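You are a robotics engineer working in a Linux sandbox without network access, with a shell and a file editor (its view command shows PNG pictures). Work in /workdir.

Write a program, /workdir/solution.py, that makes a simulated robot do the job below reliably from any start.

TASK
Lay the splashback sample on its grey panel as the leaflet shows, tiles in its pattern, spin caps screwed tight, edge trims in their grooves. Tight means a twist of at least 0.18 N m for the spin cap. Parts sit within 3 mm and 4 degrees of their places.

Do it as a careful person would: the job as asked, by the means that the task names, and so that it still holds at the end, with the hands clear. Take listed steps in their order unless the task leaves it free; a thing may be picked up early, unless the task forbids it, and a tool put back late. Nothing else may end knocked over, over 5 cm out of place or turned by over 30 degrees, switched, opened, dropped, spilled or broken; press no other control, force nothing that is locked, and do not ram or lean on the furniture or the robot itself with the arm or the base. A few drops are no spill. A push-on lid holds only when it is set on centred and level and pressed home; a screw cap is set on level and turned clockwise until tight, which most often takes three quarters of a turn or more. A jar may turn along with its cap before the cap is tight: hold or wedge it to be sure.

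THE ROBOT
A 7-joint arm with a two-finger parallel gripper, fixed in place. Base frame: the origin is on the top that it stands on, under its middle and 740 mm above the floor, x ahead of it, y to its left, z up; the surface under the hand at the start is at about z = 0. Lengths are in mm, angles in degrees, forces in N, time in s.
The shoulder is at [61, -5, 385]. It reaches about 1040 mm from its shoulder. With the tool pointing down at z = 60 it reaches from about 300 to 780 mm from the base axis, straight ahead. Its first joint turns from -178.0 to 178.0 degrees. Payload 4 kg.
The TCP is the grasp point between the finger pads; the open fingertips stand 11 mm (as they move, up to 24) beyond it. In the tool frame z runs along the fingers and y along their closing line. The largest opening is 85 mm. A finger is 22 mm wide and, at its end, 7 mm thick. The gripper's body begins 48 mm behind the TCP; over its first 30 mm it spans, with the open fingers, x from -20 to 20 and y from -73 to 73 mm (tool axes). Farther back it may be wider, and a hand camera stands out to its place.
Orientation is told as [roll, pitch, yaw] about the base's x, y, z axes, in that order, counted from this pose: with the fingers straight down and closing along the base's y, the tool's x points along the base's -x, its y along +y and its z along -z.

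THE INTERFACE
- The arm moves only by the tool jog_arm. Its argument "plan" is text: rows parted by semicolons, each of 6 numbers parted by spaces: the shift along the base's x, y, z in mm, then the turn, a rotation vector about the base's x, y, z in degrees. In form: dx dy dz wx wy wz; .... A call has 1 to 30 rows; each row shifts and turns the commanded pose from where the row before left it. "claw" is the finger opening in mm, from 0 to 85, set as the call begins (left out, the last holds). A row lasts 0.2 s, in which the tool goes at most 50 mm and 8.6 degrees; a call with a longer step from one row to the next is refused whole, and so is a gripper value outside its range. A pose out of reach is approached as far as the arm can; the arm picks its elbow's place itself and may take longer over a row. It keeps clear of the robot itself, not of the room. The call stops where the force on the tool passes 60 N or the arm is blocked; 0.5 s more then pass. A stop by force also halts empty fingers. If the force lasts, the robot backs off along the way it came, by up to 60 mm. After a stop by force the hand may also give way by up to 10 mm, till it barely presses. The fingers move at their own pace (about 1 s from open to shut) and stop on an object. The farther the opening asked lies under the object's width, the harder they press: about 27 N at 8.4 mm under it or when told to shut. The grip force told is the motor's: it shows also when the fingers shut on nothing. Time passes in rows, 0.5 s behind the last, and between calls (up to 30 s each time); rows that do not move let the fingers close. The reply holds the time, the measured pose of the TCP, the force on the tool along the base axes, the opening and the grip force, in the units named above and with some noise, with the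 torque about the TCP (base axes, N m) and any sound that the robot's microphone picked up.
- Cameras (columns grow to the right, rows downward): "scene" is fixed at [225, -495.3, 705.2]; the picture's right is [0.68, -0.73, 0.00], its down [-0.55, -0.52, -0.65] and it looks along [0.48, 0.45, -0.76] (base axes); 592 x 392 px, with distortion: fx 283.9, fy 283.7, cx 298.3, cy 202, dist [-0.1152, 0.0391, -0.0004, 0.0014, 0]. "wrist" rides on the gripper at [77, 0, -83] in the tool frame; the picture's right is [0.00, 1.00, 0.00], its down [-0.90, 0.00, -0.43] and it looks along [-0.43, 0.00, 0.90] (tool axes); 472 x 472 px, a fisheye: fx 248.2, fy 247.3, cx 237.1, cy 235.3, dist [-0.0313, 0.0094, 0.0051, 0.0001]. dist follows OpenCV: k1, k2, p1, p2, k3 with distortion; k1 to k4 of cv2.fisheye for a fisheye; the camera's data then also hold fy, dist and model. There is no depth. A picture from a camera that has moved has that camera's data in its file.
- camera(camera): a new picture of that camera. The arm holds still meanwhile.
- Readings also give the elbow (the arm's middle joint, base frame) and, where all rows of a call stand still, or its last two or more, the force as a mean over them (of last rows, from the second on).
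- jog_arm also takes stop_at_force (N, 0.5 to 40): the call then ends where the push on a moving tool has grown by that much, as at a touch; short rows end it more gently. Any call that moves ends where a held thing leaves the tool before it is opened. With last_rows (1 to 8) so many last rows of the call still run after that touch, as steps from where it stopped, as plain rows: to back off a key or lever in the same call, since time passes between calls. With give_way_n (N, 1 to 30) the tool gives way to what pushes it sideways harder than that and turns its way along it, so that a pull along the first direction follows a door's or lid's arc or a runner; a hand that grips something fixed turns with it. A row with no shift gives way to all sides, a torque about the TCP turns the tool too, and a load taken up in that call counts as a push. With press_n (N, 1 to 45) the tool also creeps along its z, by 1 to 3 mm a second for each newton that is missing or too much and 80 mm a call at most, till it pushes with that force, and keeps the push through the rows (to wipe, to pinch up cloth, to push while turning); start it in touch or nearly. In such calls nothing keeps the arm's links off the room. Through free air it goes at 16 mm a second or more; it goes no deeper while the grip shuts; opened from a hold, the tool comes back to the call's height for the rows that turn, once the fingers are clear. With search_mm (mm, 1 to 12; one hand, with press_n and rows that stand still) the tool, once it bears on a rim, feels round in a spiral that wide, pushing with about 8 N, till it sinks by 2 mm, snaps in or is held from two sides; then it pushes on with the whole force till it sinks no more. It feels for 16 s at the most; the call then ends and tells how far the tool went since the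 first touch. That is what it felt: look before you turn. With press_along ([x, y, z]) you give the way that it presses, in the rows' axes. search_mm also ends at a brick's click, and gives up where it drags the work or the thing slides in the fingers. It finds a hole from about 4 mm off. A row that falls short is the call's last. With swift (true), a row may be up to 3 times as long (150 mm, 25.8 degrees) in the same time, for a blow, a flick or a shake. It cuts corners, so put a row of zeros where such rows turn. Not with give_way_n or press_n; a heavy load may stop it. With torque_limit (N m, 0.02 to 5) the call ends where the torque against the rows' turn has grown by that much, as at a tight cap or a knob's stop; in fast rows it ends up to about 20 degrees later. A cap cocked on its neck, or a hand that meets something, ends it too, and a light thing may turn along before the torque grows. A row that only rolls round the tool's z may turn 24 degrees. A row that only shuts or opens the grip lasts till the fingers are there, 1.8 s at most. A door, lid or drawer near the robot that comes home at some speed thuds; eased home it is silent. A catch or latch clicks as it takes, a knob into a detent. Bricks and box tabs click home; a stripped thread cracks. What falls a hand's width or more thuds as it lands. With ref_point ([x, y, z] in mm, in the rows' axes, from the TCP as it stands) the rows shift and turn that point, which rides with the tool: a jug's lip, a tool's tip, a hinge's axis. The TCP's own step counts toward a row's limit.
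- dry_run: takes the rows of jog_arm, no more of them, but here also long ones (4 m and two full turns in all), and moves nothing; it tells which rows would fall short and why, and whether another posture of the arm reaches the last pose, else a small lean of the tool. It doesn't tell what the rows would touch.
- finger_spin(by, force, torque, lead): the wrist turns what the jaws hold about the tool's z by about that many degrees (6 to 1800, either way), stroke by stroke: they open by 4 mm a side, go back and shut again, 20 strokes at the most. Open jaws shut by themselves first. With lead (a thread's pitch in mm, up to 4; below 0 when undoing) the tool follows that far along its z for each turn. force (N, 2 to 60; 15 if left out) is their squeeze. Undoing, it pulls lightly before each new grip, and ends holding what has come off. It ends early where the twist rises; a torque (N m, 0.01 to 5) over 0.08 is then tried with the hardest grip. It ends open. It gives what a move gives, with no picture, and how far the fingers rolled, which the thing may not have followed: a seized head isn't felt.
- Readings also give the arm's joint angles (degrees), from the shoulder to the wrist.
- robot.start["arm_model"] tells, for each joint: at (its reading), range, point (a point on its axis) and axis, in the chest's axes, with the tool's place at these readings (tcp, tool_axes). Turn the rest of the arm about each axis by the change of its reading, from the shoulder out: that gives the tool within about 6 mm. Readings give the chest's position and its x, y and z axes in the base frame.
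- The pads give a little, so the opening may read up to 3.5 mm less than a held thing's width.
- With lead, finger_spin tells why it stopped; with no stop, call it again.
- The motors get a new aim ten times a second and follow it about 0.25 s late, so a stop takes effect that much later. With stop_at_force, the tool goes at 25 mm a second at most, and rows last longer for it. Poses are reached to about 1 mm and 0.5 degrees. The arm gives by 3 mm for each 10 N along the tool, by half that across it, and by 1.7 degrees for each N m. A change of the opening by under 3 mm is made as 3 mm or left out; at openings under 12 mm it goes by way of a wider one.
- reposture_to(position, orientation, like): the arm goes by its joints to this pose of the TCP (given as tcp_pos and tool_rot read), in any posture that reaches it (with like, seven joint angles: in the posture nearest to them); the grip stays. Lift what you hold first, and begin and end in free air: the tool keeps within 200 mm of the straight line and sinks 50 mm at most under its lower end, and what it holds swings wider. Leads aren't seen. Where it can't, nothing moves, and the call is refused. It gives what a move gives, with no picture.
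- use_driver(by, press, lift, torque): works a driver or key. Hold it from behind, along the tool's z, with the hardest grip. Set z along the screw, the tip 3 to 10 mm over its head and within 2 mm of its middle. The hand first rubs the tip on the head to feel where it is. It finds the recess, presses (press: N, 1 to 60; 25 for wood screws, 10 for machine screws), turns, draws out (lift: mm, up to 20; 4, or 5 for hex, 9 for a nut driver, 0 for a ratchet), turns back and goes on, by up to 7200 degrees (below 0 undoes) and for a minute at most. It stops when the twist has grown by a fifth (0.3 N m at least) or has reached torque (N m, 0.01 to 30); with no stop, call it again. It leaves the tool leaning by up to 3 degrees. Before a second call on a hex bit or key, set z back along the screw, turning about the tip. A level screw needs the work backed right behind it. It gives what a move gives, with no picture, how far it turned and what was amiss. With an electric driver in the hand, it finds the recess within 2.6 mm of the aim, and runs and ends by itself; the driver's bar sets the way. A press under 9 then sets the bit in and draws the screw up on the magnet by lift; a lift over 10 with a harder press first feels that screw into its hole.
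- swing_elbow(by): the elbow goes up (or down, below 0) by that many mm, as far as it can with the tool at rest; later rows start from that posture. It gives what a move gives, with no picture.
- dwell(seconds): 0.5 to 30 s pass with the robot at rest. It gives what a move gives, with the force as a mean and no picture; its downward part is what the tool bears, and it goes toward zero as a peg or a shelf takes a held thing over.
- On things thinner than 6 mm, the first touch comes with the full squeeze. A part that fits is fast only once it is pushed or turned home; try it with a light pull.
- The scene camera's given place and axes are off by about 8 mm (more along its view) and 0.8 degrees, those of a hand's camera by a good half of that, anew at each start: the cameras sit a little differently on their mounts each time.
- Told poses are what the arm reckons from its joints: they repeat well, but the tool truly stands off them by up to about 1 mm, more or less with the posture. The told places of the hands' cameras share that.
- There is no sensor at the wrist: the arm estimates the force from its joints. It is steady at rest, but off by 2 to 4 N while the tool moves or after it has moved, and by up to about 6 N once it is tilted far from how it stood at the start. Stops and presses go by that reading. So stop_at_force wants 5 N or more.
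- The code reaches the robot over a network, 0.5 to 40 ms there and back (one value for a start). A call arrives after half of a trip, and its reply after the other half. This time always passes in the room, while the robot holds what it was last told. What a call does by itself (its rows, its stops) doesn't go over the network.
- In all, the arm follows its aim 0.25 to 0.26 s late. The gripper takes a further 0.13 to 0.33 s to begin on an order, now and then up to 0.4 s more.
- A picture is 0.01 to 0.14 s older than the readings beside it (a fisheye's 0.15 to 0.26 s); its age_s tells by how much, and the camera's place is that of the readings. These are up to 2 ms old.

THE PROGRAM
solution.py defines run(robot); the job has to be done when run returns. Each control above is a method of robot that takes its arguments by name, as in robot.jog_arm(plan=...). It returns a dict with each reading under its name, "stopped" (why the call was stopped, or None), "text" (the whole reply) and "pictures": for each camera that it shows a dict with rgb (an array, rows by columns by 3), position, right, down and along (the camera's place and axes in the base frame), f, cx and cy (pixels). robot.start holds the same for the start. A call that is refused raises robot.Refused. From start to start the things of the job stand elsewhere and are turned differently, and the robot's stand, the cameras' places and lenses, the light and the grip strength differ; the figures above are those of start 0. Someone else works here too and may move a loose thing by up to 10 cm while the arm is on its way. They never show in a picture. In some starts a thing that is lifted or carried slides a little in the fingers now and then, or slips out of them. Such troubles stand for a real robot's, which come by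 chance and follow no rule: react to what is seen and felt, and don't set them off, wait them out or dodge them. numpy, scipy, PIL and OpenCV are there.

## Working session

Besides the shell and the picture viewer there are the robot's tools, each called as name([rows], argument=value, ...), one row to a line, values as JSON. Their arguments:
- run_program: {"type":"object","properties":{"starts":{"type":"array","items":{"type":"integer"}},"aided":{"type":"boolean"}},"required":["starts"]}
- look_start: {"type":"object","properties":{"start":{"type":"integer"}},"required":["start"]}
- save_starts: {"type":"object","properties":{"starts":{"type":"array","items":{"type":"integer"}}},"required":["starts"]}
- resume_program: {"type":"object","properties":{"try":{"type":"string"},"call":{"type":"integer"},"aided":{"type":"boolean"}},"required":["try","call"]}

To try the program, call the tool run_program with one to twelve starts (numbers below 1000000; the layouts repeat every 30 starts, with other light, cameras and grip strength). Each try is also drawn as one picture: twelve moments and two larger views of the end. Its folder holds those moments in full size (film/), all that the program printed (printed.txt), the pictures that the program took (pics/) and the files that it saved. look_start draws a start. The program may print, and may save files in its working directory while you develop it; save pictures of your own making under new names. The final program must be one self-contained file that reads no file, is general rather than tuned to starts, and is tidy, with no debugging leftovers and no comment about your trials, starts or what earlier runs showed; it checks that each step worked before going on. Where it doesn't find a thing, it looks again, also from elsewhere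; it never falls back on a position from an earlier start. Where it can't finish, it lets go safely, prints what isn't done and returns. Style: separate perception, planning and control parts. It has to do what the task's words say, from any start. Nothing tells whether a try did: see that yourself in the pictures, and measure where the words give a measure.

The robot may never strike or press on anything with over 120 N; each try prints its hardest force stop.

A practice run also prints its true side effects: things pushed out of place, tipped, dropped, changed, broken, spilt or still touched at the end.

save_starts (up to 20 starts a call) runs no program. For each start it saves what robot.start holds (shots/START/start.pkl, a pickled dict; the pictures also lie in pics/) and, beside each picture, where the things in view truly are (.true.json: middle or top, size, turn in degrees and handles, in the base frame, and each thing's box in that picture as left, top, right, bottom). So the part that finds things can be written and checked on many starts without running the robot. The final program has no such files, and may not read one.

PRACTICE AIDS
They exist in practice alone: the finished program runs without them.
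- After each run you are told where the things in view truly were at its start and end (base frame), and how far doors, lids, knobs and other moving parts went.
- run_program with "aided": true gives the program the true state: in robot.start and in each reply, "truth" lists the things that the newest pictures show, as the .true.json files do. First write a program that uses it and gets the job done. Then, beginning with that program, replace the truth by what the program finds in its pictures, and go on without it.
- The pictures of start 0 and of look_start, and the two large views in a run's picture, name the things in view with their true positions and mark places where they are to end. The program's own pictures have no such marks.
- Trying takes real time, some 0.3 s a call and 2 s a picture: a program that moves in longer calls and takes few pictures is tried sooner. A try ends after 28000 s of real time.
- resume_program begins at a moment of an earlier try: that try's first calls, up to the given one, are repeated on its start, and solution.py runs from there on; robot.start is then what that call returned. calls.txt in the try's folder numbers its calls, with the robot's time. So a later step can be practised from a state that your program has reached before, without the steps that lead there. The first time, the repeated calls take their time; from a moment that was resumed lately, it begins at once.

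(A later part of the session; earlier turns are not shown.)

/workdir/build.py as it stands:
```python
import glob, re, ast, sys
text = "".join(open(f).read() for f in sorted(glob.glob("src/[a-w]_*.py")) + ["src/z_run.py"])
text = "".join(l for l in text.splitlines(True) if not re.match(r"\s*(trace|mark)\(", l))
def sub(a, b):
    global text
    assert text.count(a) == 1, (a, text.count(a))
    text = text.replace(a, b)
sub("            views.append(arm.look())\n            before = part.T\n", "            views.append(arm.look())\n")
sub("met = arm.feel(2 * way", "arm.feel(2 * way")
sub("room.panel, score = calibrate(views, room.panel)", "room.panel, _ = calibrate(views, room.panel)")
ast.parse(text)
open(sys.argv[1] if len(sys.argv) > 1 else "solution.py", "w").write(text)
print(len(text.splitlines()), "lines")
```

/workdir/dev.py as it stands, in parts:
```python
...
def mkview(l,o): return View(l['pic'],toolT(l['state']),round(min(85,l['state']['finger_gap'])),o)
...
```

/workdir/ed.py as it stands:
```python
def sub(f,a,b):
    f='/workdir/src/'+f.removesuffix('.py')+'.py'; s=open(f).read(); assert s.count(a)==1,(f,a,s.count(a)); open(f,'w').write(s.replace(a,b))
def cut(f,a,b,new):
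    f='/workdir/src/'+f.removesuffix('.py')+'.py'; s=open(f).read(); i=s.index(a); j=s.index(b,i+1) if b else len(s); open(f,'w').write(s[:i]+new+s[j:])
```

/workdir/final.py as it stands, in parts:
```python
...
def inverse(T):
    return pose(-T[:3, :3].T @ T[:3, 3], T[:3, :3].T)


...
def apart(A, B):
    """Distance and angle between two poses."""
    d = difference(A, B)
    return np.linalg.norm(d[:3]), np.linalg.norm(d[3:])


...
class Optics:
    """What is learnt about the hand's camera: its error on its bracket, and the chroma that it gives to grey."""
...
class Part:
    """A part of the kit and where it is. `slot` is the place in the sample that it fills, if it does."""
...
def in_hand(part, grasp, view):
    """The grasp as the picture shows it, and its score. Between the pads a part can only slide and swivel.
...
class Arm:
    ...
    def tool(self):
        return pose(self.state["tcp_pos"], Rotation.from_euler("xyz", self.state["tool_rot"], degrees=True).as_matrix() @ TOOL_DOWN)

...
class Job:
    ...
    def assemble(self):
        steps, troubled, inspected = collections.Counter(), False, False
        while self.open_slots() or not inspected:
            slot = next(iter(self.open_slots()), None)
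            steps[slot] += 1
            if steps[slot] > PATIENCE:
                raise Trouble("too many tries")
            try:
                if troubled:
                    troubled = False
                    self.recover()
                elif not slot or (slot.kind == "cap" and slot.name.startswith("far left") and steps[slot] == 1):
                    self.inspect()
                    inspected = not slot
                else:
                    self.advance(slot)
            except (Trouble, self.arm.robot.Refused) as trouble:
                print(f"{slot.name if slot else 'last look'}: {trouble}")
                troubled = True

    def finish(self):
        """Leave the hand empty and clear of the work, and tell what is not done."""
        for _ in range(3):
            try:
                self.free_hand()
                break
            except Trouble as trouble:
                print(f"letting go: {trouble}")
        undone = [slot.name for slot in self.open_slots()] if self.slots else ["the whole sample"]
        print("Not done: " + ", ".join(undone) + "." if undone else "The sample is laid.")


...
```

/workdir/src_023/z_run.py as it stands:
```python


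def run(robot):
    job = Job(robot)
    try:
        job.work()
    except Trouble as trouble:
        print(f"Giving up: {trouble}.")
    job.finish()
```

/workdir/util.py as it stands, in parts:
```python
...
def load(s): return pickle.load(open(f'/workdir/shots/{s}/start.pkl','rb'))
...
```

```bash
cd /workdir && cat > /tmp/e.py <<'EOF'
from ed import *
sub('z_run', "except Trouble as trouble:", "except (Trouble, robot.Refused) as trouble:")
sub('r_job', """            except Trouble as trouble:
                print(f"letting go""", """            except (Trouble, self.arm.robot.Refused) as trouble:
                print(f"letting go""")
EOF
PYTHONPATH=. python3 /tmp/e.py && python3 build.py final.py && python3 lint.py final.py && cat > /tmp/s.py <<'EOF'
from dev import *
import time
cs=pickle.load(open('capsights.pkl','rb'))
print(len(cs))
t=time.time()
for c in cs[::max(1,len(cs)//40)]:
    o=Optics(); o.mount,o.grey=c['mount'],c['grey']; view=mkview(c['l'],o); grasp=c['H']
    H,score=in_hand(Part('cap',view.tool@inverse(grasp),1),grasp,view)
    print(c['name'],c['i'],'%.2f'%score,np.round(apart(inverse(H),inverse(grasp)),1))
print(time.time()-t)
EOF
PYTHONPATH=. python3 /tmp/s.py
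```

```text
2398 lines
longest line 165 over 150: 5
2377 print(f"{slot.name if slot else 'last look'}: {trouble}")
2387 print(f"letting go: {trouble}")
2389 print("Not done: " + ", ".join(undone) + "." if undone else "The sample is laid.")
2397 print(f"Giving up: {trouble}.")Traceback (most recent call last):
  File "/tmp/s.py", line 1, in <module>
    from dev import *
  File "/workdir/dev.py", line 2, in <module>
    from util import rd,save,mont,bright,grid,cam,Cam,load
  File "/workdir/util.py", line 1, in <module>
    import pickle, numpy as np, cv2, json
ModuleNotFoundError: No module named 'cv2'
```

```bash
cd /workdir && cp /tmp/s.py a30.py && python3 a30.py
```

```text
161
021_start187 165 0.53 [0.2 0.2]
021_start190 152 0.55 [0.6 0.1]
021_start190 276 0.26 [0.3 0. ]
021_start191 154 0.55 [0.4 0.1]
021_start193 162 0.69 [2.8 0.8]
021_start193 226 0.51 [2.1 1.9]
021_start193 295 0.54 [3.2 1.7]
021_start193 357 0.46 [5.9 2.2]
021_start194 489 0.57 [0.5 0.1]
021_start195 156 0.56 [0.4 0.1]
021_start197 181 0.63 [2.8 0.5]
021_start198 183 0.61 [3.1 1.1]
021_start202 139 0.50 [0.4 0.1]
022_start210 142 0.50 [0.1 0.1]
022_start213 133 0.46 [0.7 0.2]
022_start213 168 0.46 [1.  0.1]
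022_start218 175 0.62 [4.6 0.7]
022_start219 144 0.56 [0.7 0.1]
022_start223 175 0.53 [0.6 0. ]
022_start223 222 0.51 [1.5 1.7]
022_start226 165 0.57 [0.3 0. ]
022_start228 148 0.59 [2.8 0.3]
022_start229 156 0.53 [0.4 0.2]
022_start230 177 0.29 [0.3 0. ]
022_start231 202 0.54 [0.6 0. ]
022_start234 196 0.31 [3.2 2. ]
022_start234 237 0.56 [0.5 0.1]
022_start236 215 0.42 [0.8 2.5]
023_start241 176 0.51 [0.5 0.1]
023_start242 221 0.54 [0.4 0.2]
023_start244 183 0.31 [0.4 0.1]
023_start245 144 0.56 [0.5 0.1]
023_start246 148 0.55 [0.5 0.1]
023_start252 189 0.53 [0.7 0.2]
023_start263 136 0.52 [0.3 0.1]
023_start264 144 0.49 [0.3 0.2]
023_start264 192 0.52 [0.2 0.2]
023_start265 140 0.53 [0.3 0.1]
023_start267 154 0.63 [2.9 0.4]
023_start268 192 0.62 [3.4 0.1]
023_start269 171 0.47 [0.4 0.2]
5.090374708175659
```

```bash
cd /workdir && cp final.py solution.py && cp -r src src_024 && cp final.py final_024.py
```

```text
(no output)
```

run_program(starts=[320,321,322,323,324,325,326,327,328,329,330,331])

```text
start 320: the program ran to its end; ended at 2479 s after 1405 calls; force stops 0; side effects: none; picture: runs/024_start320/film.png
truly, at the start (base frame, mm): cement backer panel middle [335.0, 165.0, 12.0], turned -90.0 degrees; green splashback tile middle [213.0, 577.0, 14.0], turned 10.0 degrees; cream splashback tile middle [271.0, 509.0, 14.0], turned 5.0 degrees; blue splashback tile middle [227.0, 420.0, 14.0], turned 5.0 degrees; cream splashback tile middle [384.0, 518.0, 14.0], turned 5.0 degrees; blue splashback tile middle [391.0, 435.0, 14.0], turned 5.0 degrees; green splashback tile middle [377.0, 601.0, 14.0], turned 5.0 degrees; blue splashback tile middle [503.0, 445.0, 14.0], turned 5.0 degrees; green splashback tile middle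 [490.0, 610.0, 14.0], turned 5.0 degrees; cream splashback tile middle [496.0, 527.0, 14.0], turned 5.0 degrees; spacer post middle [165.0, -74.0, 10.0], turned 105.0 degrees; spacer post middle [305.0, -132.0, 31.0], turned -171.0 degrees; spacer post middle [384.0, -129.0, 31.0], turned -72.0 degrees; spacer post middle [402.0, -65.0, 31.0], turned 117.0 degrees; short edge trim middle [252.0, -187.0, 15.0], turned -7.0 degrees; short edge trim middle [425.0, -171.0, 23.0], turned 0.0 degrees
truly, at the end (base frame, mm): cement backer panel middle [334.0, 166.0, 12.0], turned -90.0 degrees; green splashback tile middle [334.0, 62.0, 29.0], turned -90.0 degrees; cream splashback tile middle [334.0, 269.0, 29.0], turned -90.0 degrees; blue splashback tile middle [335.0, 166.0, 29.0], turned -90.0 degrees; cream splashback tile middle [388.0, 63.0, 29.0], turned -90.0 degrees; blue splashback tile middle [388.0, 270.0, 29.0], turned -90.0 degrees; green splashback tile middle [388.0, 166.0, 29.0], turned -90.0 degrees; blue splashback tile middle [280.0, 62.0, 29.0], turned -90.0 degrees; green splashback tile middle [280.0, 270.0, 29.0], turned -90.0 degrees; cream splashback tile middle [280.0, 166.0, 29.0], turned -90.0 degrees; spacer post middle [307.0, 114.0, 40.0], turned 89.0 degrees; spacer post middle [308.0, 218.0, 40.0], turned -90.0 degrees; spacer post middle [361.0, 218.0, 40.0], turned 0.0 degrees; spacer post middle [361.0, 115.0, 40.0], turned 180.0 degrees; short edge trim middle [333.0, 6.0, 32.0], turned 0.0 degrees; short edge trim middle [333.0, 326.0, 32.0], turned 0.0 degrees
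near right post: the post cannot be put down as it is held
The sample is laid.

start 321: the program ran to its end; ended at 2855 s after 1555 calls; force stops 0; side effects: none; picture: runs/024_start321/film.png
truly, at the start (base frame, mm): cement backer panel middle [308.0, 176.0, 12.0], turned -85.0 degrees; green splashback tile middle [262.0, 578.0, 14.0], turned 0.0 degrees; cream splashback tile middle [262.0, 495.0, 14.0], turned 0.0 degrees; blue splashback tile middle [262.0, 412.0, 14.0], turned 0.0 degrees; cream splashback tile middle [375.0, 495.0, 14.0], turned 0.0 degrees; blue splashback tile middle [375.0, 412.0, 14.0], turned 0.0 degrees; green splashback tile middle [390.0, 617.0, 13.0], turned 141.0 degrees; blue splashback tile middle [488.0, 412.0, 14.0], turned 0.0 degrees; green splashback tile middle [554.0, 595.0, 11.0], turned -83.0 degrees; cream splashback tile middle [488.0, 495.0, 14.0], turned 0.0 degrees; spacer post middle [250.0, -76.0, 31.0], turned 46.0 degrees; spacer post middle [384.0, -98.0, 31.0], turned 10.0 degrees; spacer post middle [376.0, -17.0, 10.0], turned -53.0 degrees; spacer post middle [586.0, -104.0, 10.0], turned 34.0 degrees; short edge trim middle [443.0, -236.0, 15.0], turned 4.0 degrees; short edge trim middle [425.0, -171.0, 23.0], turned 0.0 degrees
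truly, at the end (base frame, mm): cement backer panel middle [308.0, 175.0, 12.0], turned -85.0 degrees; green splashback tile middle [317.0, 72.0, 29.0], turned 95.0 degrees; cream splashback tile middle [254.0, 171.0, 29.0], turned 95.0 degrees; blue splashback tile middle [308.0, 176.0, 29.0], turned -85.0 degrees; cream splashback tile middle [299.0, 279.0, 29.0], turned -85.0 degrees; blue splashback tile middle [263.0, 68.0, 29.0], turned -85.0 degrees; green splashback tile middle [361.0, 180.0, 29.0], turned -85.0 degrees; blue splashback tile middle [353.0, 282.0, 29.0], turned -86.0 degrees; green splashback tile middle [245.0, 274.0, 29.0], turned -85.0 degrees; cream splashback tile middle [369.0, 77.0, 29.0], turned -86.0 degrees; spacer post middle [339.0, 126.0, 40.0], turned 95.0 degrees; spacer post middle [330.0, 229.0, 40.0], turned 94.0 degrees; spacer post middle [286.0, 122.0, 40.0], turned -175.0 degrees; spacer post middle [277.0, 225.0, 40.0], turned -85.0 degrees; short edge trim middle [320.0, 16.0, 32.0], turned 5.0 degrees; short edge trim middle [293.0, 335.0, 32.0], turned 5.0 degrees
near left post: the post is no longer where it was
middle left tile: the part slipped out of the fingers
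middle left tile: the part slipped out of the fingers
middle right tile: the part slipped out of the fingers
The sample is laid.

start 322: the program ran to its end; ended at 2267 s after 1237 calls; force stops 0; side effects: none; picture: runs/024_start322/film.png
truly, at the start (base frame, mm): cement backer panel middle [349.0, 63.0, 12.0], turned -89.0 degrees; green splashback tile middle [209.0, 429.0, 14.0], turned 24.0 degrees; cream splashback tile middle [213.0, 557.0, 5.0], turned -173.0 degrees; blue splashback tile middle [262.0, 312.0, 14.0], turned 0.0 degrees; cream splashback tile middle [375.0, 395.0, 14.0], turned 0.0 degrees; blue splashback tile middle [375.0, 312.0, 14.0], turned 0.0 degrees; green splashback tile middle [380.0, 505.0, 14.0], turned -171.0 degrees; blue splashback tile middle [514.0, 327.0, 14.0], turned 5.0 degrees; green splashback tile middle [504.0, 492.0, 14.0], turned -14.0 degrees; cream splashback tile middle [488.0, 395.0, 14.0], turned 0.0 degrees; spacer post middle [234.0, -223.0, 31.0], turned 132.0 degrees; spacer post middle [341.0, -204.0, 31.0], turned 137.0 degrees; spacer post middle [391.0, -248.0, 31.0], turned 45.0 degrees; spacer post middle [542.0, -285.0, 31.0], turned -61.0 degrees; short edge trim middle [540.0, -352.0, 21.0], turned -172.0 degrees; short edge trim middle [432.0, -301.0, 23.0], turned -3.0 degrees
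truly, at the end (base frame, mm): cement backer panel middle [349.0, 64.0, 12.0], turned -89.0 degrees; green splashback tile middle [351.0, -40.0, 29.0], turned -89.0 degrees; cream splashback tile middle [405.0, -39.0, 29.0], turned 91.0 degrees; blue splashback tile middle [402.0, 169.0, 29.0], turned -89.0 degrees; cream splashback tile middle [349.0, 167.0, 29.0], turned -89.0 degrees; blue splashback tile middle [350.0, 64.0, 29.0], turned -89.0 degrees; green splashback tile middle [404.0, 64.0, 29.0], turned 91.0 degrees; blue splashback tile middle [297.0, -40.0, 29.0], turned 91.0 degrees; green splashback tile middle [294.0, 166.0, 29.0], turned -89.0 degrees; cream splashback tile middle [296.0, 63.0, 29.0], turned -89.0 degrees; spacer post middle [322.0, 115.0, 40.0], turned -179.0 degrees; spacer post middle [377.0, 12.0, 40.0], turned -179.0 degrees; spacer post middle [376.0, 116.0, 40.0], turned 91.0 degrees; spacer post middle [324.0, 12.0, 40.0], turned 90.0 degrees; short edge trim middle [350.0, -96.0, 32.0], turned 1.0 degrees; short edge trim middle [347.0, 225.0, 32.0], turned 1.0 degrees
The sample is laid.

start 323: the program ran to its end; ended at 2289 s after 1215 calls; force stops 0; side effects: none; picture: runs/024_start323/film.png
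truly, at the start (base frame, mm): cement backer panel middle [360.0, -41.0, 12.0], turned -138.0 degrees; green splashback tile middle [588.0, 359.0, 14.0], turned 151.0 degrees; cream splashback tile middle [536.0, 271.0, 14.0], turned -35.0 degrees; blue splashback tile middle [499.0, 183.0, 14.0], turned -43.0 degrees; cream splashback tile middle [638.0, 168.0, 14.0], turned -43.0 degrees; blue splashback tile middle [582.0, 107.0, 14.0], turned -43.0 degrees; green splashback tile middle [694.0, 229.0, 14.0], turned -43.0 degrees; blue splashback tile middle [665.0, 31.0, 14.0], turned -43.0 degrees; green splashback tile middle [785.0, 165.0, 14.0], turned 81.0 degrees; cream splashback tile middle [751.0, 47.0, 14.0], turned -34.0 degrees; spacer post middle [50.0, -171.0, 31.0], turned -11.0 degrees; spacer post middle [135.0, -265.0, 31.0], turned -138.0 degrees; spacer post middle [100.0, -228.0, 31.0], turned -116.0 degrees; spacer post middle [286.0, -400.0, 31.0], turned 39.0 degrees; short edge trim middle [60.0, -319.0, 23.0], turned -48.0 degrees; short edge trim middle [162.0, -362.0, 23.0], turned -48.0 degrees
truly, at the end (base frame, mm): cement backer panel middle [360.0, -42.0, 12.0], turned -138.0 degrees; green splashback tile middle [283.0, -111.0, 29.0], turned 43.0 degrees; cream splashback tile middle [436.0, 28.0, 29.0], turned -138.0 degrees; blue splashback tile middle [360.0, -42.0, 29.0], turned -138.0 degrees; cream splashback tile middle [318.0, -150.0, 29.0], turned -139.0 degrees; blue splashback tile middle [472.0, -12.0, 29.0], turned -138.0 degrees; green splashback tile middle [396.0, -82.0, 29.0], turned -138.0 degrees; blue splashback tile middle [247.0, -72.0, 29.0], turned -137.0 degrees; green splashback tile middle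 [400.0, 69.0, 29.0], turned -138.0 degrees; cream splashback tile middle [324.0, -2.0, 29.0], turned -138.0 degrees; spacer post middle [303.0, -57.0, 40.0], turned 42.0 degrees; spacer post middle [339.0, -96.0, 40.0], turned -48.0 degrees; spacer post middle [380.0, 13.0, 40.0], turned -47.0 degrees; spacer post middle [416.0, -27.0, 40.0], turned 42.0 degrees; short edge trim middle [241.0, -149.0, 32.0], turned -48.0 degrees; short edge trim middle [477.0, 67.0, 32.0], turned -47.0 degrees
far left cap: the cap is no longer where it was
The sample is laid.

start 324: the program ran to its end; ended at 3009 s after 1495 calls; force stops 0; side effects: none; picture: runs/024_start324/film.png
truly, at the start (base frame, mm): cement backer panel middle [383.0, 64.0, 12.0], turned -49.0 degrees; green splashback tile middle [17.0, 255.0, 12.0], turned -140.0 degrees; cream splashback tile middle [-8.0, 361.0, 5.0], turned -141.0 degrees; blue splashback tile middle [177.0, 194.0, 14.0], turned 45.0 degrees; cream splashback tile middle [183.0, 333.0, 14.0], turned -129.0 degrees; blue splashback tile middle [257.0, 274.0, 14.0], turned 45.0 degrees; green splashback tile middle [139.0, 391.0, 14.0], turned 45.0 degrees; blue splashback tile middle [337.0, 353.0, 14.0], turned 45.0 degrees; green splashback tile middle [245.0, 516.0, 14.0], turned 47.0 degrees; cream splashback tile middle [278.0, 412.0, 14.0], turned 45.0 degrees; spacer post middle [572.0, -193.0, 31.0], turned -51.0 degrees; spacer post middle [634.0, -142.0, 31.0], turned -51.0 degrees; spacer post middle [635.0, -207.0, 31.0], turned 80.0 degrees; spacer post middle [724.0, -36.0, 31.0], turned 173.0 degrees; short edge trim middle [733.0, -120.0, 23.0], turned 39.0 degrees; long edge trim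 middle [753.0, -223.0, 23.0], turned 39.0 degrees
truly, at the end (base frame, mm): cement backer panel middle [383.0, 64.0, 12.0], turned -49.0 degrees; green splashback tile middle [273.0, 107.0, 29.0], turned -49.0 degrees; cream splashback tile middle [342.0, 28.0, 29.0], turned 131.0 degrees; blue splashback tile middle [410.0, -50.0, 29.0], turned -49.0 degrees; cream splashback tile middle [491.0, 20.0, 29.0], turned 131.0 degrees; blue splashback tile middle [356.0, 177.0, 29.0], turned -49.0 degrees; green splashback tile middle [423.0, 99.0, 29.0], turned -49.0 degrees; blue splashback tile middle [382.0, 64.0, 29.0], turned -49.0 degrees; green splashback tile middle [451.0, -15.0, 29.0], turned -49.0 degrees; cream splashback tile middle [316.0, 143.0, 29.0], turned -50.0 degrees; spacer post middle [437.0, 42.0, 40.0], turned -49.0 degrees; spacer post middle [328.0, 85.0, 40.0], turned 41.0 degrees; spacer post middle [369.0, 120.0, 40.0], turned 130.0 degrees; spacer post middle [396.0, 7.0, 40.0], turned 131.0 degrees; short edge trim middle [770.0, -168.0, 15.0], turned 30.0 degrees; short edge trim middle [765.0, -147.0, 23.0], turned 30.0 degrees
near left cap: the cap does not catch on the thread: it is upside down
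long trim: there is no clear way
long trim: there is no clear way
long trim: there is no clear way
long trim: there is no clear way
long trim: there is no clear way
long trim: there is no clear way
long trim: there is no clear way
long trim: there is no clear way
long trim: there is no clear way
long trim: there is no clear way
long trim: there is no clear way
long trim: there is no clear way
long trim: there is no clear way
Giving up: too many tries.
Not done: long trim, left trim, right trim.

start 325: the program ran to its end; ended at 2704 s after 1492 calls; force stops 0; side effects: none; picture: runs/024_start325/film.png
truly, at the start (base frame, mm): cement backer panel middle [295.0, 175.0, 12.0], turned -93.0 degrees; green splashback tile middle [72.0, 490.0, 5.0], turned -95.0 degrees; cream splashback tile middle [212.0, 495.0, 14.0], turned 0.0 degrees; blue splashback tile middle [212.0, 412.0, 14.0], turned 0.0 degrees; cream splashback tile middle [325.0, 495.0, 14.0], turned 0.0 degrees; blue splashback tile middle [325.0, 412.0, 14.0], turned 0.0 degrees; green splashback tile middle [325.0, 578.0, 14.0], turned 0.0 degrees; blue splashback tile middle [438.0, 412.0, 14.0], turned 0.0 degrees; green splashback tile middle [448.0, 623.0, 12.0], turned 64.0 degrees; cream splashback tile middle [438.0, 495.0, 14.0], turned 0.0 degrees; spacer post middle [205.0, -125.0, 31.0], turned -90.0 degrees; spacer post middle [416.0, -52.0, 31.0], turned -169.0 degrees; spacer post middle [433.0, -114.0, 31.0], turned 174.0 degrees; spacer post middle [537.0, -198.0, 10.0], turned -156.0 degrees; short edge trim middle [211.0, -178.0, 15.0], turned -16.0 degrees; short edge trim middle [375.0, -171.0, 23.0], turned 0.0 degrees
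truly, at the end (base frame, mm): cement backer panel middle [296.0, 175.0, 12.0], turned -93.0 degrees; green splashback tile middle [350.0, 172.0, 29.0], turned -93.0 degrees; cream splashback tile middle [302.0, 278.0, 29.0], turned -93.0 degrees; blue splashback tile middle [355.0, 275.0, 29.0], turned -93.0 degrees; cream splashback tile middle [344.0, 69.0, 29.0], turned -93.0 degrees; blue splashback tile middle [296.0, 175.0, 29.0], turned -93.0 degrees; green splashback tile middle [290.0, 72.0, 29.0], turned -93.0 degrees; blue splashback tile middle [237.0, 75.0, 29.0], turned -93.0 degrees; green splashback tile middle [248.0, 281.0, 29.0], turned -93.0 degrees; cream splashback tile middle [242.0, 178.0, 29.0], turned -93.0 degrees; spacer post middle [272.0, 228.0, 40.0], turned -4.0 degrees; spacer post middle [325.0, 225.0, 40.0], turned -93.0 degrees; spacer post middle [320.0, 122.0, 40.0], turned -93.0 degrees; spacer post middle [266.0, 125.0, 40.0], turned -94.0 degrees; short edge trim middle [286.0, 15.0, 32.0], turned -3.0 degrees; short edge trim middle [304.0, 335.0, 32.0], turned -3.0 degrees
far left tile: the part slipped out of the fingers
far right tile: the part slipped out of the fingers
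near right tile: the part slipped out of the fingers
The sample is laid.

start 326: the program ran to its end; ended at 3049 s after 1564 calls; force stops 0; side effects: none; picture: runs/024_start326/film.png
truly, at the start (base frame, mm): cement backer panel middle [360.0, 43.0, 12.0], turned -43.0 degrees; green splashback tile middle [28.0, 298.0, 14.0], turned 120.0 degrees; cream splashback tile middle [118.0, 252.0, 14.0], turned 45.0 degrees; blue splashback tile middle [177.0, 194.0, 14.0], turned 45.0 degrees; cream splashback tile middle [198.0, 332.0, 14.0], turned 45.0 degrees; blue splashback tile middle [262.0, 291.0, 14.0], turned -119.0 degrees; green splashback tile middle [93.0, 392.0, 14.0], turned -96.0 degrees; blue splashback tile middle [373.0, 398.0, 14.0], turned 52.0 degrees; green splashback tile middle [173.0, 474.0, 14.0], turned -32.0 degrees; cream splashback tile middle [278.0, 412.0, 14.0], turned 45.0 degrees; spacer post middle [564.0, -198.0, 31.0], turned -49.0 degrees; spacer post middle [600.0, -5.0, 10.0], turned 51.0 degrees; spacer post middle [762.0, 8.0, 31.0], turned 58.0 degrees; spacer post middle [823.0, -98.0, 31.0], turned -18.0 degrees; short edge trim middle [677.0, -223.0, 23.0], turned 41.0 degrees; short edge trim middle [723.0, -123.0, 23.0], turned 41.0 degrees
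truly, at the end (base frame, mm): cement backer panel middle [361.0, 43.0, 12.0], turned -43.0 degrees; green splashback tile middle [249.0, 74.0, 29.0], turned -43.0 degrees; cream splashback tile middle [324.0, 3.0, 29.0], turned -43.0 degrees; blue splashback tile middle [322.0, 153.0, 29.0], turned -43.0 degrees; cream splashback tile middle [285.0, 114.0, 29.0], turned -43.0 degrees; blue splashback tile middle [361.0, 43.0, 29.0], turned -43.0 degrees; green splashback tile middle [398.0, 83.0, 29.0], turned 137.0 degrees; blue splashback tile middle [399.0, -67.0, 29.0], turned -44.0 degrees; green splashback tile middle [436.0, -28.0, 29.0], turned -43.0 degrees; cream splashback tile middle [472.0, 11.0, 29.0], turned -43.0 degrees; spacer post middle [341.0, 98.0, 40.0], turned -44.0 degrees; spacer post middle [380.0, -12.0, 40.0], turned -43.0 degrees; spacer post middle [416.0, 27.0, 40.0], turned 47.0 degrees; spacer post middle [304.0, 59.0, 40.0], turned 138.0 degrees; short edge trim middle [243.0, 152.0, 32.0], turned -133.0 degrees; short edge trim middle [477.0, -67.0, 32.0], turned 47.0 degrees
near right post: the part slipped out of the fingers
near right cap: the cap does not catch on the thread: it is upside down
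The sample is laid.

start 327: the program ran to its end; ended at 2349 s after 1296 calls; force stops 0; side effects: none; picture: runs/024_start327/film.png
truly, at the start (base frame, mm): cement backer panel middle [332.0, 169.0, 12.0], turned -45.0 degrees; green splashback tile middle [-98.0, 405.0, 10.0], turned -9.0 degrees; cream splashback tile middle [47.0, 323.0, 14.0], turned 45.0 degrees; blue splashback tile middle [106.0, 264.0, 14.0], turned 45.0 degrees; cream splashback tile middle [127.0, 403.0, 14.0], turned 45.0 degrees; blue splashback tile middle [186.0, 344.0, 14.0], turned 45.0 degrees; green splashback tile middle [32.0, 442.0, 14.0], turned 102.0 degrees; blue splashback tile middle [266.0, 424.0, 14.0], turned 45.0 degrees; green splashback tile middle [114.0, 570.0, 12.0], turned 149.0 degrees; cream splashback tile middle [207.0, 483.0, 14.0], turned 45.0 degrees; spacer post middle [463.0, -126.0, 31.0], turned -126.0 degrees; spacer post middle [621.0, 80.0, 31.0], turned -86.0 degrees; spacer post middle [733.0, -19.0, 31.0], turned -48.0 degrees; spacer post middle [595.0, -15.0, 31.0], turned 7.0 degrees; short edge trim middle [611.0, -128.0, 23.0], turned 44.0 degrees; short edge trim middle [650.0, -25.0, 23.0], turned 44.0 degrees
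truly, at the end (base frame, mm): cement backer panel middle [332.0, 169.0, 12.0], turned -45.0 degrees; green splashback tile middle [220.0, 204.0, 29.0], turned -44.0 degrees; cream splashback tile middle [294.0, 131.0, 29.0], turned -44.0 degrees; blue splashback tile middle [369.0, 58.0, 29.0], turned -45.0 degrees; cream splashback tile middle [259.0, 242.0, 29.0], turned -45.0 degrees; blue splashback tile middle [332.0, 169.0, 29.0], turned -45.0 degrees; green splashback tile middle [406.0, 97.0, 29.0], turned -45.0 degrees; blue splashback tile middle [297.0, 280.0, 29.0], turned -44.0 degrees; green splashback tile middle [371.0, 207.0, 29.0], turned 135.0 degrees; cream splashback tile middle [445.0, 134.0, 29.0], turned -45.0 degrees; spacer post middle [388.0, 152.0, 40.0], turned -45.0 degrees; spacer post middle [276.0, 186.0, 40.0], turned -45.0 degrees; spacer post middle [350.0, 114.0, 40.0], turned -45.0 degrees; spacer post middle [314.0, 225.0, 40.0], turned 45.0 degrees; short edge trim middle [217.0, 281.0, 32.0], turned -135.0 degrees; short edge trim middle [446.0, 56.0, 32.0], turned 45.0 degrees
The sample is laid.

start 328: the program ran to its end; ended at 2534 s after 1342 calls; force stops 0; side effects: none; picture: runs/024_start328/film.png
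truly, at the start (base frame, mm): cement backer panel middle [335.0, 115.0, 12.0], turned -90.0 degrees; green splashback tile middle [185.0, 534.0, 11.0], turned -1.0 degrees; cream splashback tile middle [225.0, 431.0, 14.0], turned 178.0 degrees; blue splashback tile middle [249.0, 339.0, 14.0], turned 10.0 degrees; cream splashback tile middle [375.0, 445.0, 14.0], turned 0.0 degrees; blue splashback tile middle [375.0, 362.0, 14.0], turned 0.0 degrees; green splashback tile middle [328.0, 571.0, 13.0], turned 105.0 degrees; blue splashback tile middle [488.0, 362.0, 14.0], turned 0.0 degrees; green splashback tile middle [490.0, 564.0, 13.0], turned 134.0 degrees; cream splashback tile middle [488.0, 445.0, 14.0], turned 0.0 degrees; spacer post middle [174.0, -36.0, 22.0], turned -12.0 degrees; spacer post middle [324.0, -89.0, 10.0], turned 153.0 degrees; spacer post middle [235.0, -225.0, 31.0], turned -180.0 degrees; spacer post middle [443.0, -116.0, 10.0], turned -24.0 degrees; short edge trim middle [290.0, -292.0, 23.0], turned -13.0 degrees; short edge trim middle [397.0, -269.0, 23.0], turned -13.0 degrees
truly, at the end (base frame, mm): cement backer panel middle [335.0, 115.0, 12.0], turned -90.0 degrees; green splashback tile middle [335.0, 11.0, 29.0], turned -90.0 degrees; cream splashback tile middle [335.0, 218.0, 29.0], turned 90.0 degrees; blue splashback tile middle [389.0, 218.0, 29.0], turned -90.0 degrees; cream splashback tile middle [389.0, 11.0, 29.0], turned -90.0 degrees; blue splashback tile middle [335.0, 114.0, 29.0], turned -90.0 degrees; green splashback tile middle [389.0, 115.0, 29.0], turned 90.0 degrees; blue splashback tile middle [281.0, 10.0, 29.0], turned -90.0 degrees; green splashback tile middle [281.0, 218.0, 29.0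], turned 90.0 degrees; cream splashback tile middle [281.0, 114.0, 29.0], turned -90.0 degrees; spacer post middle [362.0, 63.0, 40.0], turned 0.0 degrees; spacer post middle [309.0, 63.0, 40.0], turned -90.0 degrees; spacer post middle [362.0, 166.0, 40.0], turned -91.0 degrees; spacer post middle [308.0, 166.0, 40.0], turned 0.0 degrees; short edge trim middle [334.0, 275.0, 32.0], turned 0.0 degrees; short edge trim middle [335.0, -46.0, 32.0], turned 0.0 degrees
middle right tile: the tile is no longer where it was
near left tile: the tile cannot be taken as planned
The sample is laid.

start 329: the program ran to its end; ended at 2225 s after 1246 calls; force stops 0; side effects: none; picture: runs/024_start329/film.png
truly, at the start (base frame, mm): cement backer panel middle [425.0, 90.0, 12.0], turned -45.0 degrees; green splashback tile middle [-1.0, 293.0, 14.0], turned 157.0 degrees; cream splashback tile middle [118.0, 252.0, 14.0], turned 45.0 degrees; blue splashback tile middle [177.0, 194.0, 14.0], turned 45.0 degrees; cream splashback tile middle [198.0, 332.0, 14.0], turned 45.0 degrees; blue splashback tile middle [257.0, 274.0, 14.0], turned 45.0 degrees; green splashback tile middle [139.0, 391.0, 14.0], turned 45.0 degrees; blue splashback tile middle [337.0, 353.0, 14.0], turned 45.0 degrees; green splashback tile middle [242.0, 534.0, 13.0], turned -151.0 degrees; cream splashback tile middle [278.0, 412.0, 14.0], turned 45.0 degrees; spacer post middle [524.0, -205.0, 31.0], turned 24.0 degrees; spacer post middle [591.0, -205.0, 31.0], turned 36.0 degrees; spacer post middle [543.0, -134.0, 31.0], turned 6.0 degrees; spacer post middle [776.0, -151.0, 31.0], turned 4.0 degrees; short edge trim middle [669.0, -244.0, 23.0], turned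 44.0 degrees; short edge trim middle [708.0, -141.0, 23.0], turned 44.0 degrees
truly, at the end (base frame, mm): cement backer panel middle [426.0, 90.0, 12.0], turned -45.0 degrees; green splashback tile middle [314.0, 124.0, 29.0], turned -44.0 degrees; cream splashback tile middle [388.0, 52.0, 29.0], turned -44.0 degrees; blue splashback tile middle [462.0, -21.0, 29.0], turned -44.0 degrees; cream splashback tile middle [353.0, 163.0, 29.0], turned -45.0 degrees; blue splashback tile middle [426.0, 90.0, 29.0], turned -44.0 degrees; green splashback tile middle [499.0, 17.0, 29.0], turned -45.0 degrees; blue splashback tile middle [389.0, 202.0, 29.0], turned -45.0 degrees; green splashback tile middle [464.0, 128.0, 29.0], turned 135.0 degrees; cream splashback tile middle [537.0, 56.0, 29.0], turned -44.0 degrees; spacer post middle [481.0, 73.0, 40.0], turned 45.0 degrees; spacer post middle [370.0, 107.0, 40.0], turned 45.0 degrees; spacer post middle [408.0, 146.0, 40.0], turned 45.0 degrees; spacer post middle [444.0, 35.0, 40.0], turned -135.0 degrees; short edge trim middle [539.0, -24.0, 32.0], turned 45.0 degrees; short edge trim middle [311.0, 202.0, 32.0], turned 45.0 degrees
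The sample is laid.

start 330: the program ran to its end; ended at 3021 s after 1553 calls; force stops 0; side effects: none; picture: runs/024_start330/film.png
truly, at the start (base frame, mm): cement backer panel middle [261.0, 118.0, 12.0], turned -80.0 degrees; green splashback tile middle [73.0, 483.0, 5.0], turned 75.0 degrees; cream splashback tile middle [212.0, 445.0, 14.0], turned 0.0 degrees; blue splashback tile middle [212.0, 362.0, 14.0], turned 0.0 degrees; cream splashback tile middle [325.0, 445.0, 14.0], turned 0.0 degrees; blue splashback tile middle [325.0, 362.0, 14.0], turned 0.0 degrees; green splashback tile middle [325.0, 528.0, 14.0], turned 0.0 degrees; blue splashback tile middle [438.0, 362.0, 14.0], turned 0.0 degrees; green splashback tile middle [471.0, 527.0, 14.0], turned 14.0 degrees; cream splashback tile middle [438.0, 445.0, 14.0], turned 0.0 degrees; spacer post middle [209.0, -146.0, 31.0], turned -27.0 degrees; spacer post middle [423.0, -279.0, 31.0], turned -51.0 degrees; spacer post middle [313.0, -143.0, 31.0], turned -145.0 degrees; spacer post middle [509.0, -226.0, 27.0], turned 49.0 degrees; short edge trim middle [280.0, -287.0, 23.0], turned 0.0 degrees; short edge trim middle [423.0, -165.0, 22.0], turned 89.0 degrees
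truly, at the end (base frame, mm): cement backer panel middle [263.0, 117.0, 12.0], turned -80.0 degrees; green splashback tile middle [280.0, 15.0, 29.0], turned 99.0 degrees; cream splashback tile middle [245.0, 219.0, 29.0], turned -80.0 degrees; cream splashback tile middle [333.0, 23.0, 29.0], turned 100.0 degrees; blue splashback tile middle [263.0, 118.0, 29.0], turned -80.0 degrees; green splashback tile middle [316.0, 127.0, 29.0], turned -80.0 degrees; blue splashback tile middle [227.0, 6.0, 29.0], turned -80.0 degrees; green splashback tile middle [192.0, 211.0, 29.0], turned -80.0 degrees; cream splashback tile middle [210.0, 108.0, 29.0], turned -79.0 degrees; spacer post middle [245.0, 62.0, 40.0], turned 10.0 degrees; spacer post middle [298.0, 71.0, 40.0], turned -80.0 degrees; short edge trim middle [288.0, -41.0, 32.0], turned 10.0 degrees; short edge trim middle [234.0, 275.0, 32.0], turned -170.0 degrees; long edge trim middle [347.0, 132.0, 32.0], turned 100.0 degrees; spin cap middle [245.0, 62.0, 46.0], turned -89.0 degrees; spin cap middle [280.0, 173.0, 46.0], turned 37.0 degrees
far right tile: the part slipped out of the fingers
near left cap: the fingers met something on their way to the cap
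left trim: the part slipped out of the fingers
The sample is laid.

start 331: the program ran to its end; ended at 2920 s after 1546 calls; force stops 0; side effects: none; picture: runs/024_start331/film.png
truly, at the start (base frame, mm): cement backer panel middle [259.0, 126.0, 12.0], turned -90.0 degrees; green splashback tile middle [208.0, 592.0, 11.0], turned 76.0 degrees; cream splashback tile middle [212.0, 445.0, 14.0], turned 0.0 degrees; blue splashback tile middle [212.0, 362.0, 14.0], turned 0.0 degrees; cream splashback tile middle [325.0, 445.0, 14.0], turned 0.0 degrees; blue splashback tile middle [325.0, 362.0, 14.0], turned 0.0 degrees; green splashback tile middle [325.0, 528.0, 14.0], turned 0.0 degrees; blue splashback tile middle [438.0, 362.0, 14.0], turned 0.0 degrees; green splashback tile middle [444.0, 548.0, 14.0], turned 114.0 degrees; cream splashback tile middle [438.0, 445.0, 14.0], turned 0.0 degrees; spacer post middle [43.0, -148.0, 22.0], turned -1.0 degrees; spacer post middle [345.0, -141.0, 31.0], turned -98.0 degrees; spacer post middle [496.0, -159.0, 31.0], turned -98.0 degrees; spacer post middle [451.0, -184.0, 31.0], turned -87.0 degrees; short edge trim middle [220.0, -246.0, 21.0], turned -7.0 degrees; short edge trim middle [483.0, -251.0, 15.0], turned -171.0 degrees
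truly, at the end (base frame, mm): cement backer panel middle [259.0, 126.0, 12.0], turned -90.0 degrees; green splashback tile middle [313.0, 126.0, 29.0], turned -90.0 degrees; cream splashback tile middle [260.0, 229.0, 29.0], turned -90.0 degrees; blue splashback tile middle [260.0, 126.0, 29.0], turned 90.0 degrees; cream splashback tile middle [313.0, 22.0, 29.0], turned 90.0 degrees; blue splashback tile middle [314.0, 230.0, 29.0], turned -90.0 degrees; green splashback tile middle [259.0, 22.0, 29.0], turned -90.0 degrees; blue splashback tile middle [205.0, 23.0, 29.0], turned -91.0 degrees; green splashback tile middle [206.0, 230.0, 29.0], turned -90.0 degrees; cream splashback tile middle [205.0, 126.0, 29.0], turned -90.0 degrees; spacer post middle [233.0, 74.0, 40.0], turned 89.0 degrees; spacer post middle [286.0, 74.0, 40.0], turned -90.0 degrees; spacer post middle [233.0, 178.0, 40.0], turned 89.0 degrees; spacer post middle [286.0, 177.0, 40.0], turned 90.0 degrees; short edge trim middle [258.0, -34.0, 32.0], turned 0.0 degrees; short edge trim middle [258.0, 286.0, 32.0], turned 0.0 degrees
far centre tile: the part slipped out of the fingers
left trim: the part slipped out of the fingers
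The sample is laid.
```

```bash
cd /workdir && cmp solution.py final_024.py && ls runs/024_start324 runs/024_start324/film && ls runs/024_start324/pics | tail -12 && tail -n 60 runs/024_start324/calls.txt | cut -c1-220
```

```text
runs/024_start324:
calls.txt
film
film.png
pics
printed.txt
solution.py

runs/024_start324/film:
00_0s.png
01_52s.png
02_136s.png
03_285s.png
04_448s.png
05_686s.png
06_974s.png
07_1203s.png
08_1485s.png
09_2031s.png
10_2533s.png
11_3009s.png
970_wrist.json
970_wrist.png
973_wrist.json
973_wrist.png
985_wrist.json
985_wrist.png
988_wrist.json
988_wrist.png
995_wrist.json
995_wrist.png
998_wrist.json
998_wrist.png
1432 2832.8 s reposture_to
1433 2833.9 s dwell
1434 2833.9 s camera
1435 2864.3 s jog_arm
1436 2865.1 s jog_arm
1437 2865.8 s jog_arm
1438 2867.3 s reposture_to
1439 2868.3 s dwell
1440 2868.4 s camera
1441 2871.8 s reposture_to
1442 2872.9 s dwell
1443 2872.9 s camera
1444 2875.4 s reposture_to
1445 2876.4 s dwell
1446 2876.5 s camera
1447 2878.1 s reposture_to
1448 2879.1 s dwell
1449 2879.1 s camera
1450 2881.1 s reposture_to
1451 2882.2 s dwell
1452 2882.2 s camera
1453 2910.7 s jog_arm
1454 2911.5 s jog_arm
1455 2912.2 s jog_arm
1456 2913.7 s reposture_to
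1457 2914.8 s dwell
1458 2914.8 s camera
1459 2918.3 s reposture_to
1460 2919.3 s dwell
1461 2919.3 s camera
1462 2921.9 s reposture_to
1463 2922.9 s dwell
1464 2922.9 s camera
1465 2924.5 s reposture_to
1466 2925.6 s dwell
1467 2925.6 s camera
1468 2927.6 s reposture_to
1469 2928.6 s dwell
1470 2928.7 s camera
1471 2958.9 s jog_arm
1472 2959.7 s jog_arm
1473 2960.4 s jog_arm
1474 2961.9 s reposture_to
1475 2962.9 s dwell
1476 2963.0 s camera
1477 2966.4 s reposture_to
1478 2967.5 s dwell
1479 2967.5 s camera
1480 2970.0 s reposture_to
1481 2971.1 s dwell
1482 2971.1 s camera
1483 2972.7 s reposture_to
1484 2973.7 s dwell
1485 2973.8 s camera
1486 2975.8 s reposture_to
1487 2976.8 s dwell
1488 2976.8 s camera
1489 3007.6 s jog_arm
1490 3008.3 s jog_arm
1491 3009.1 s jog_arm
```

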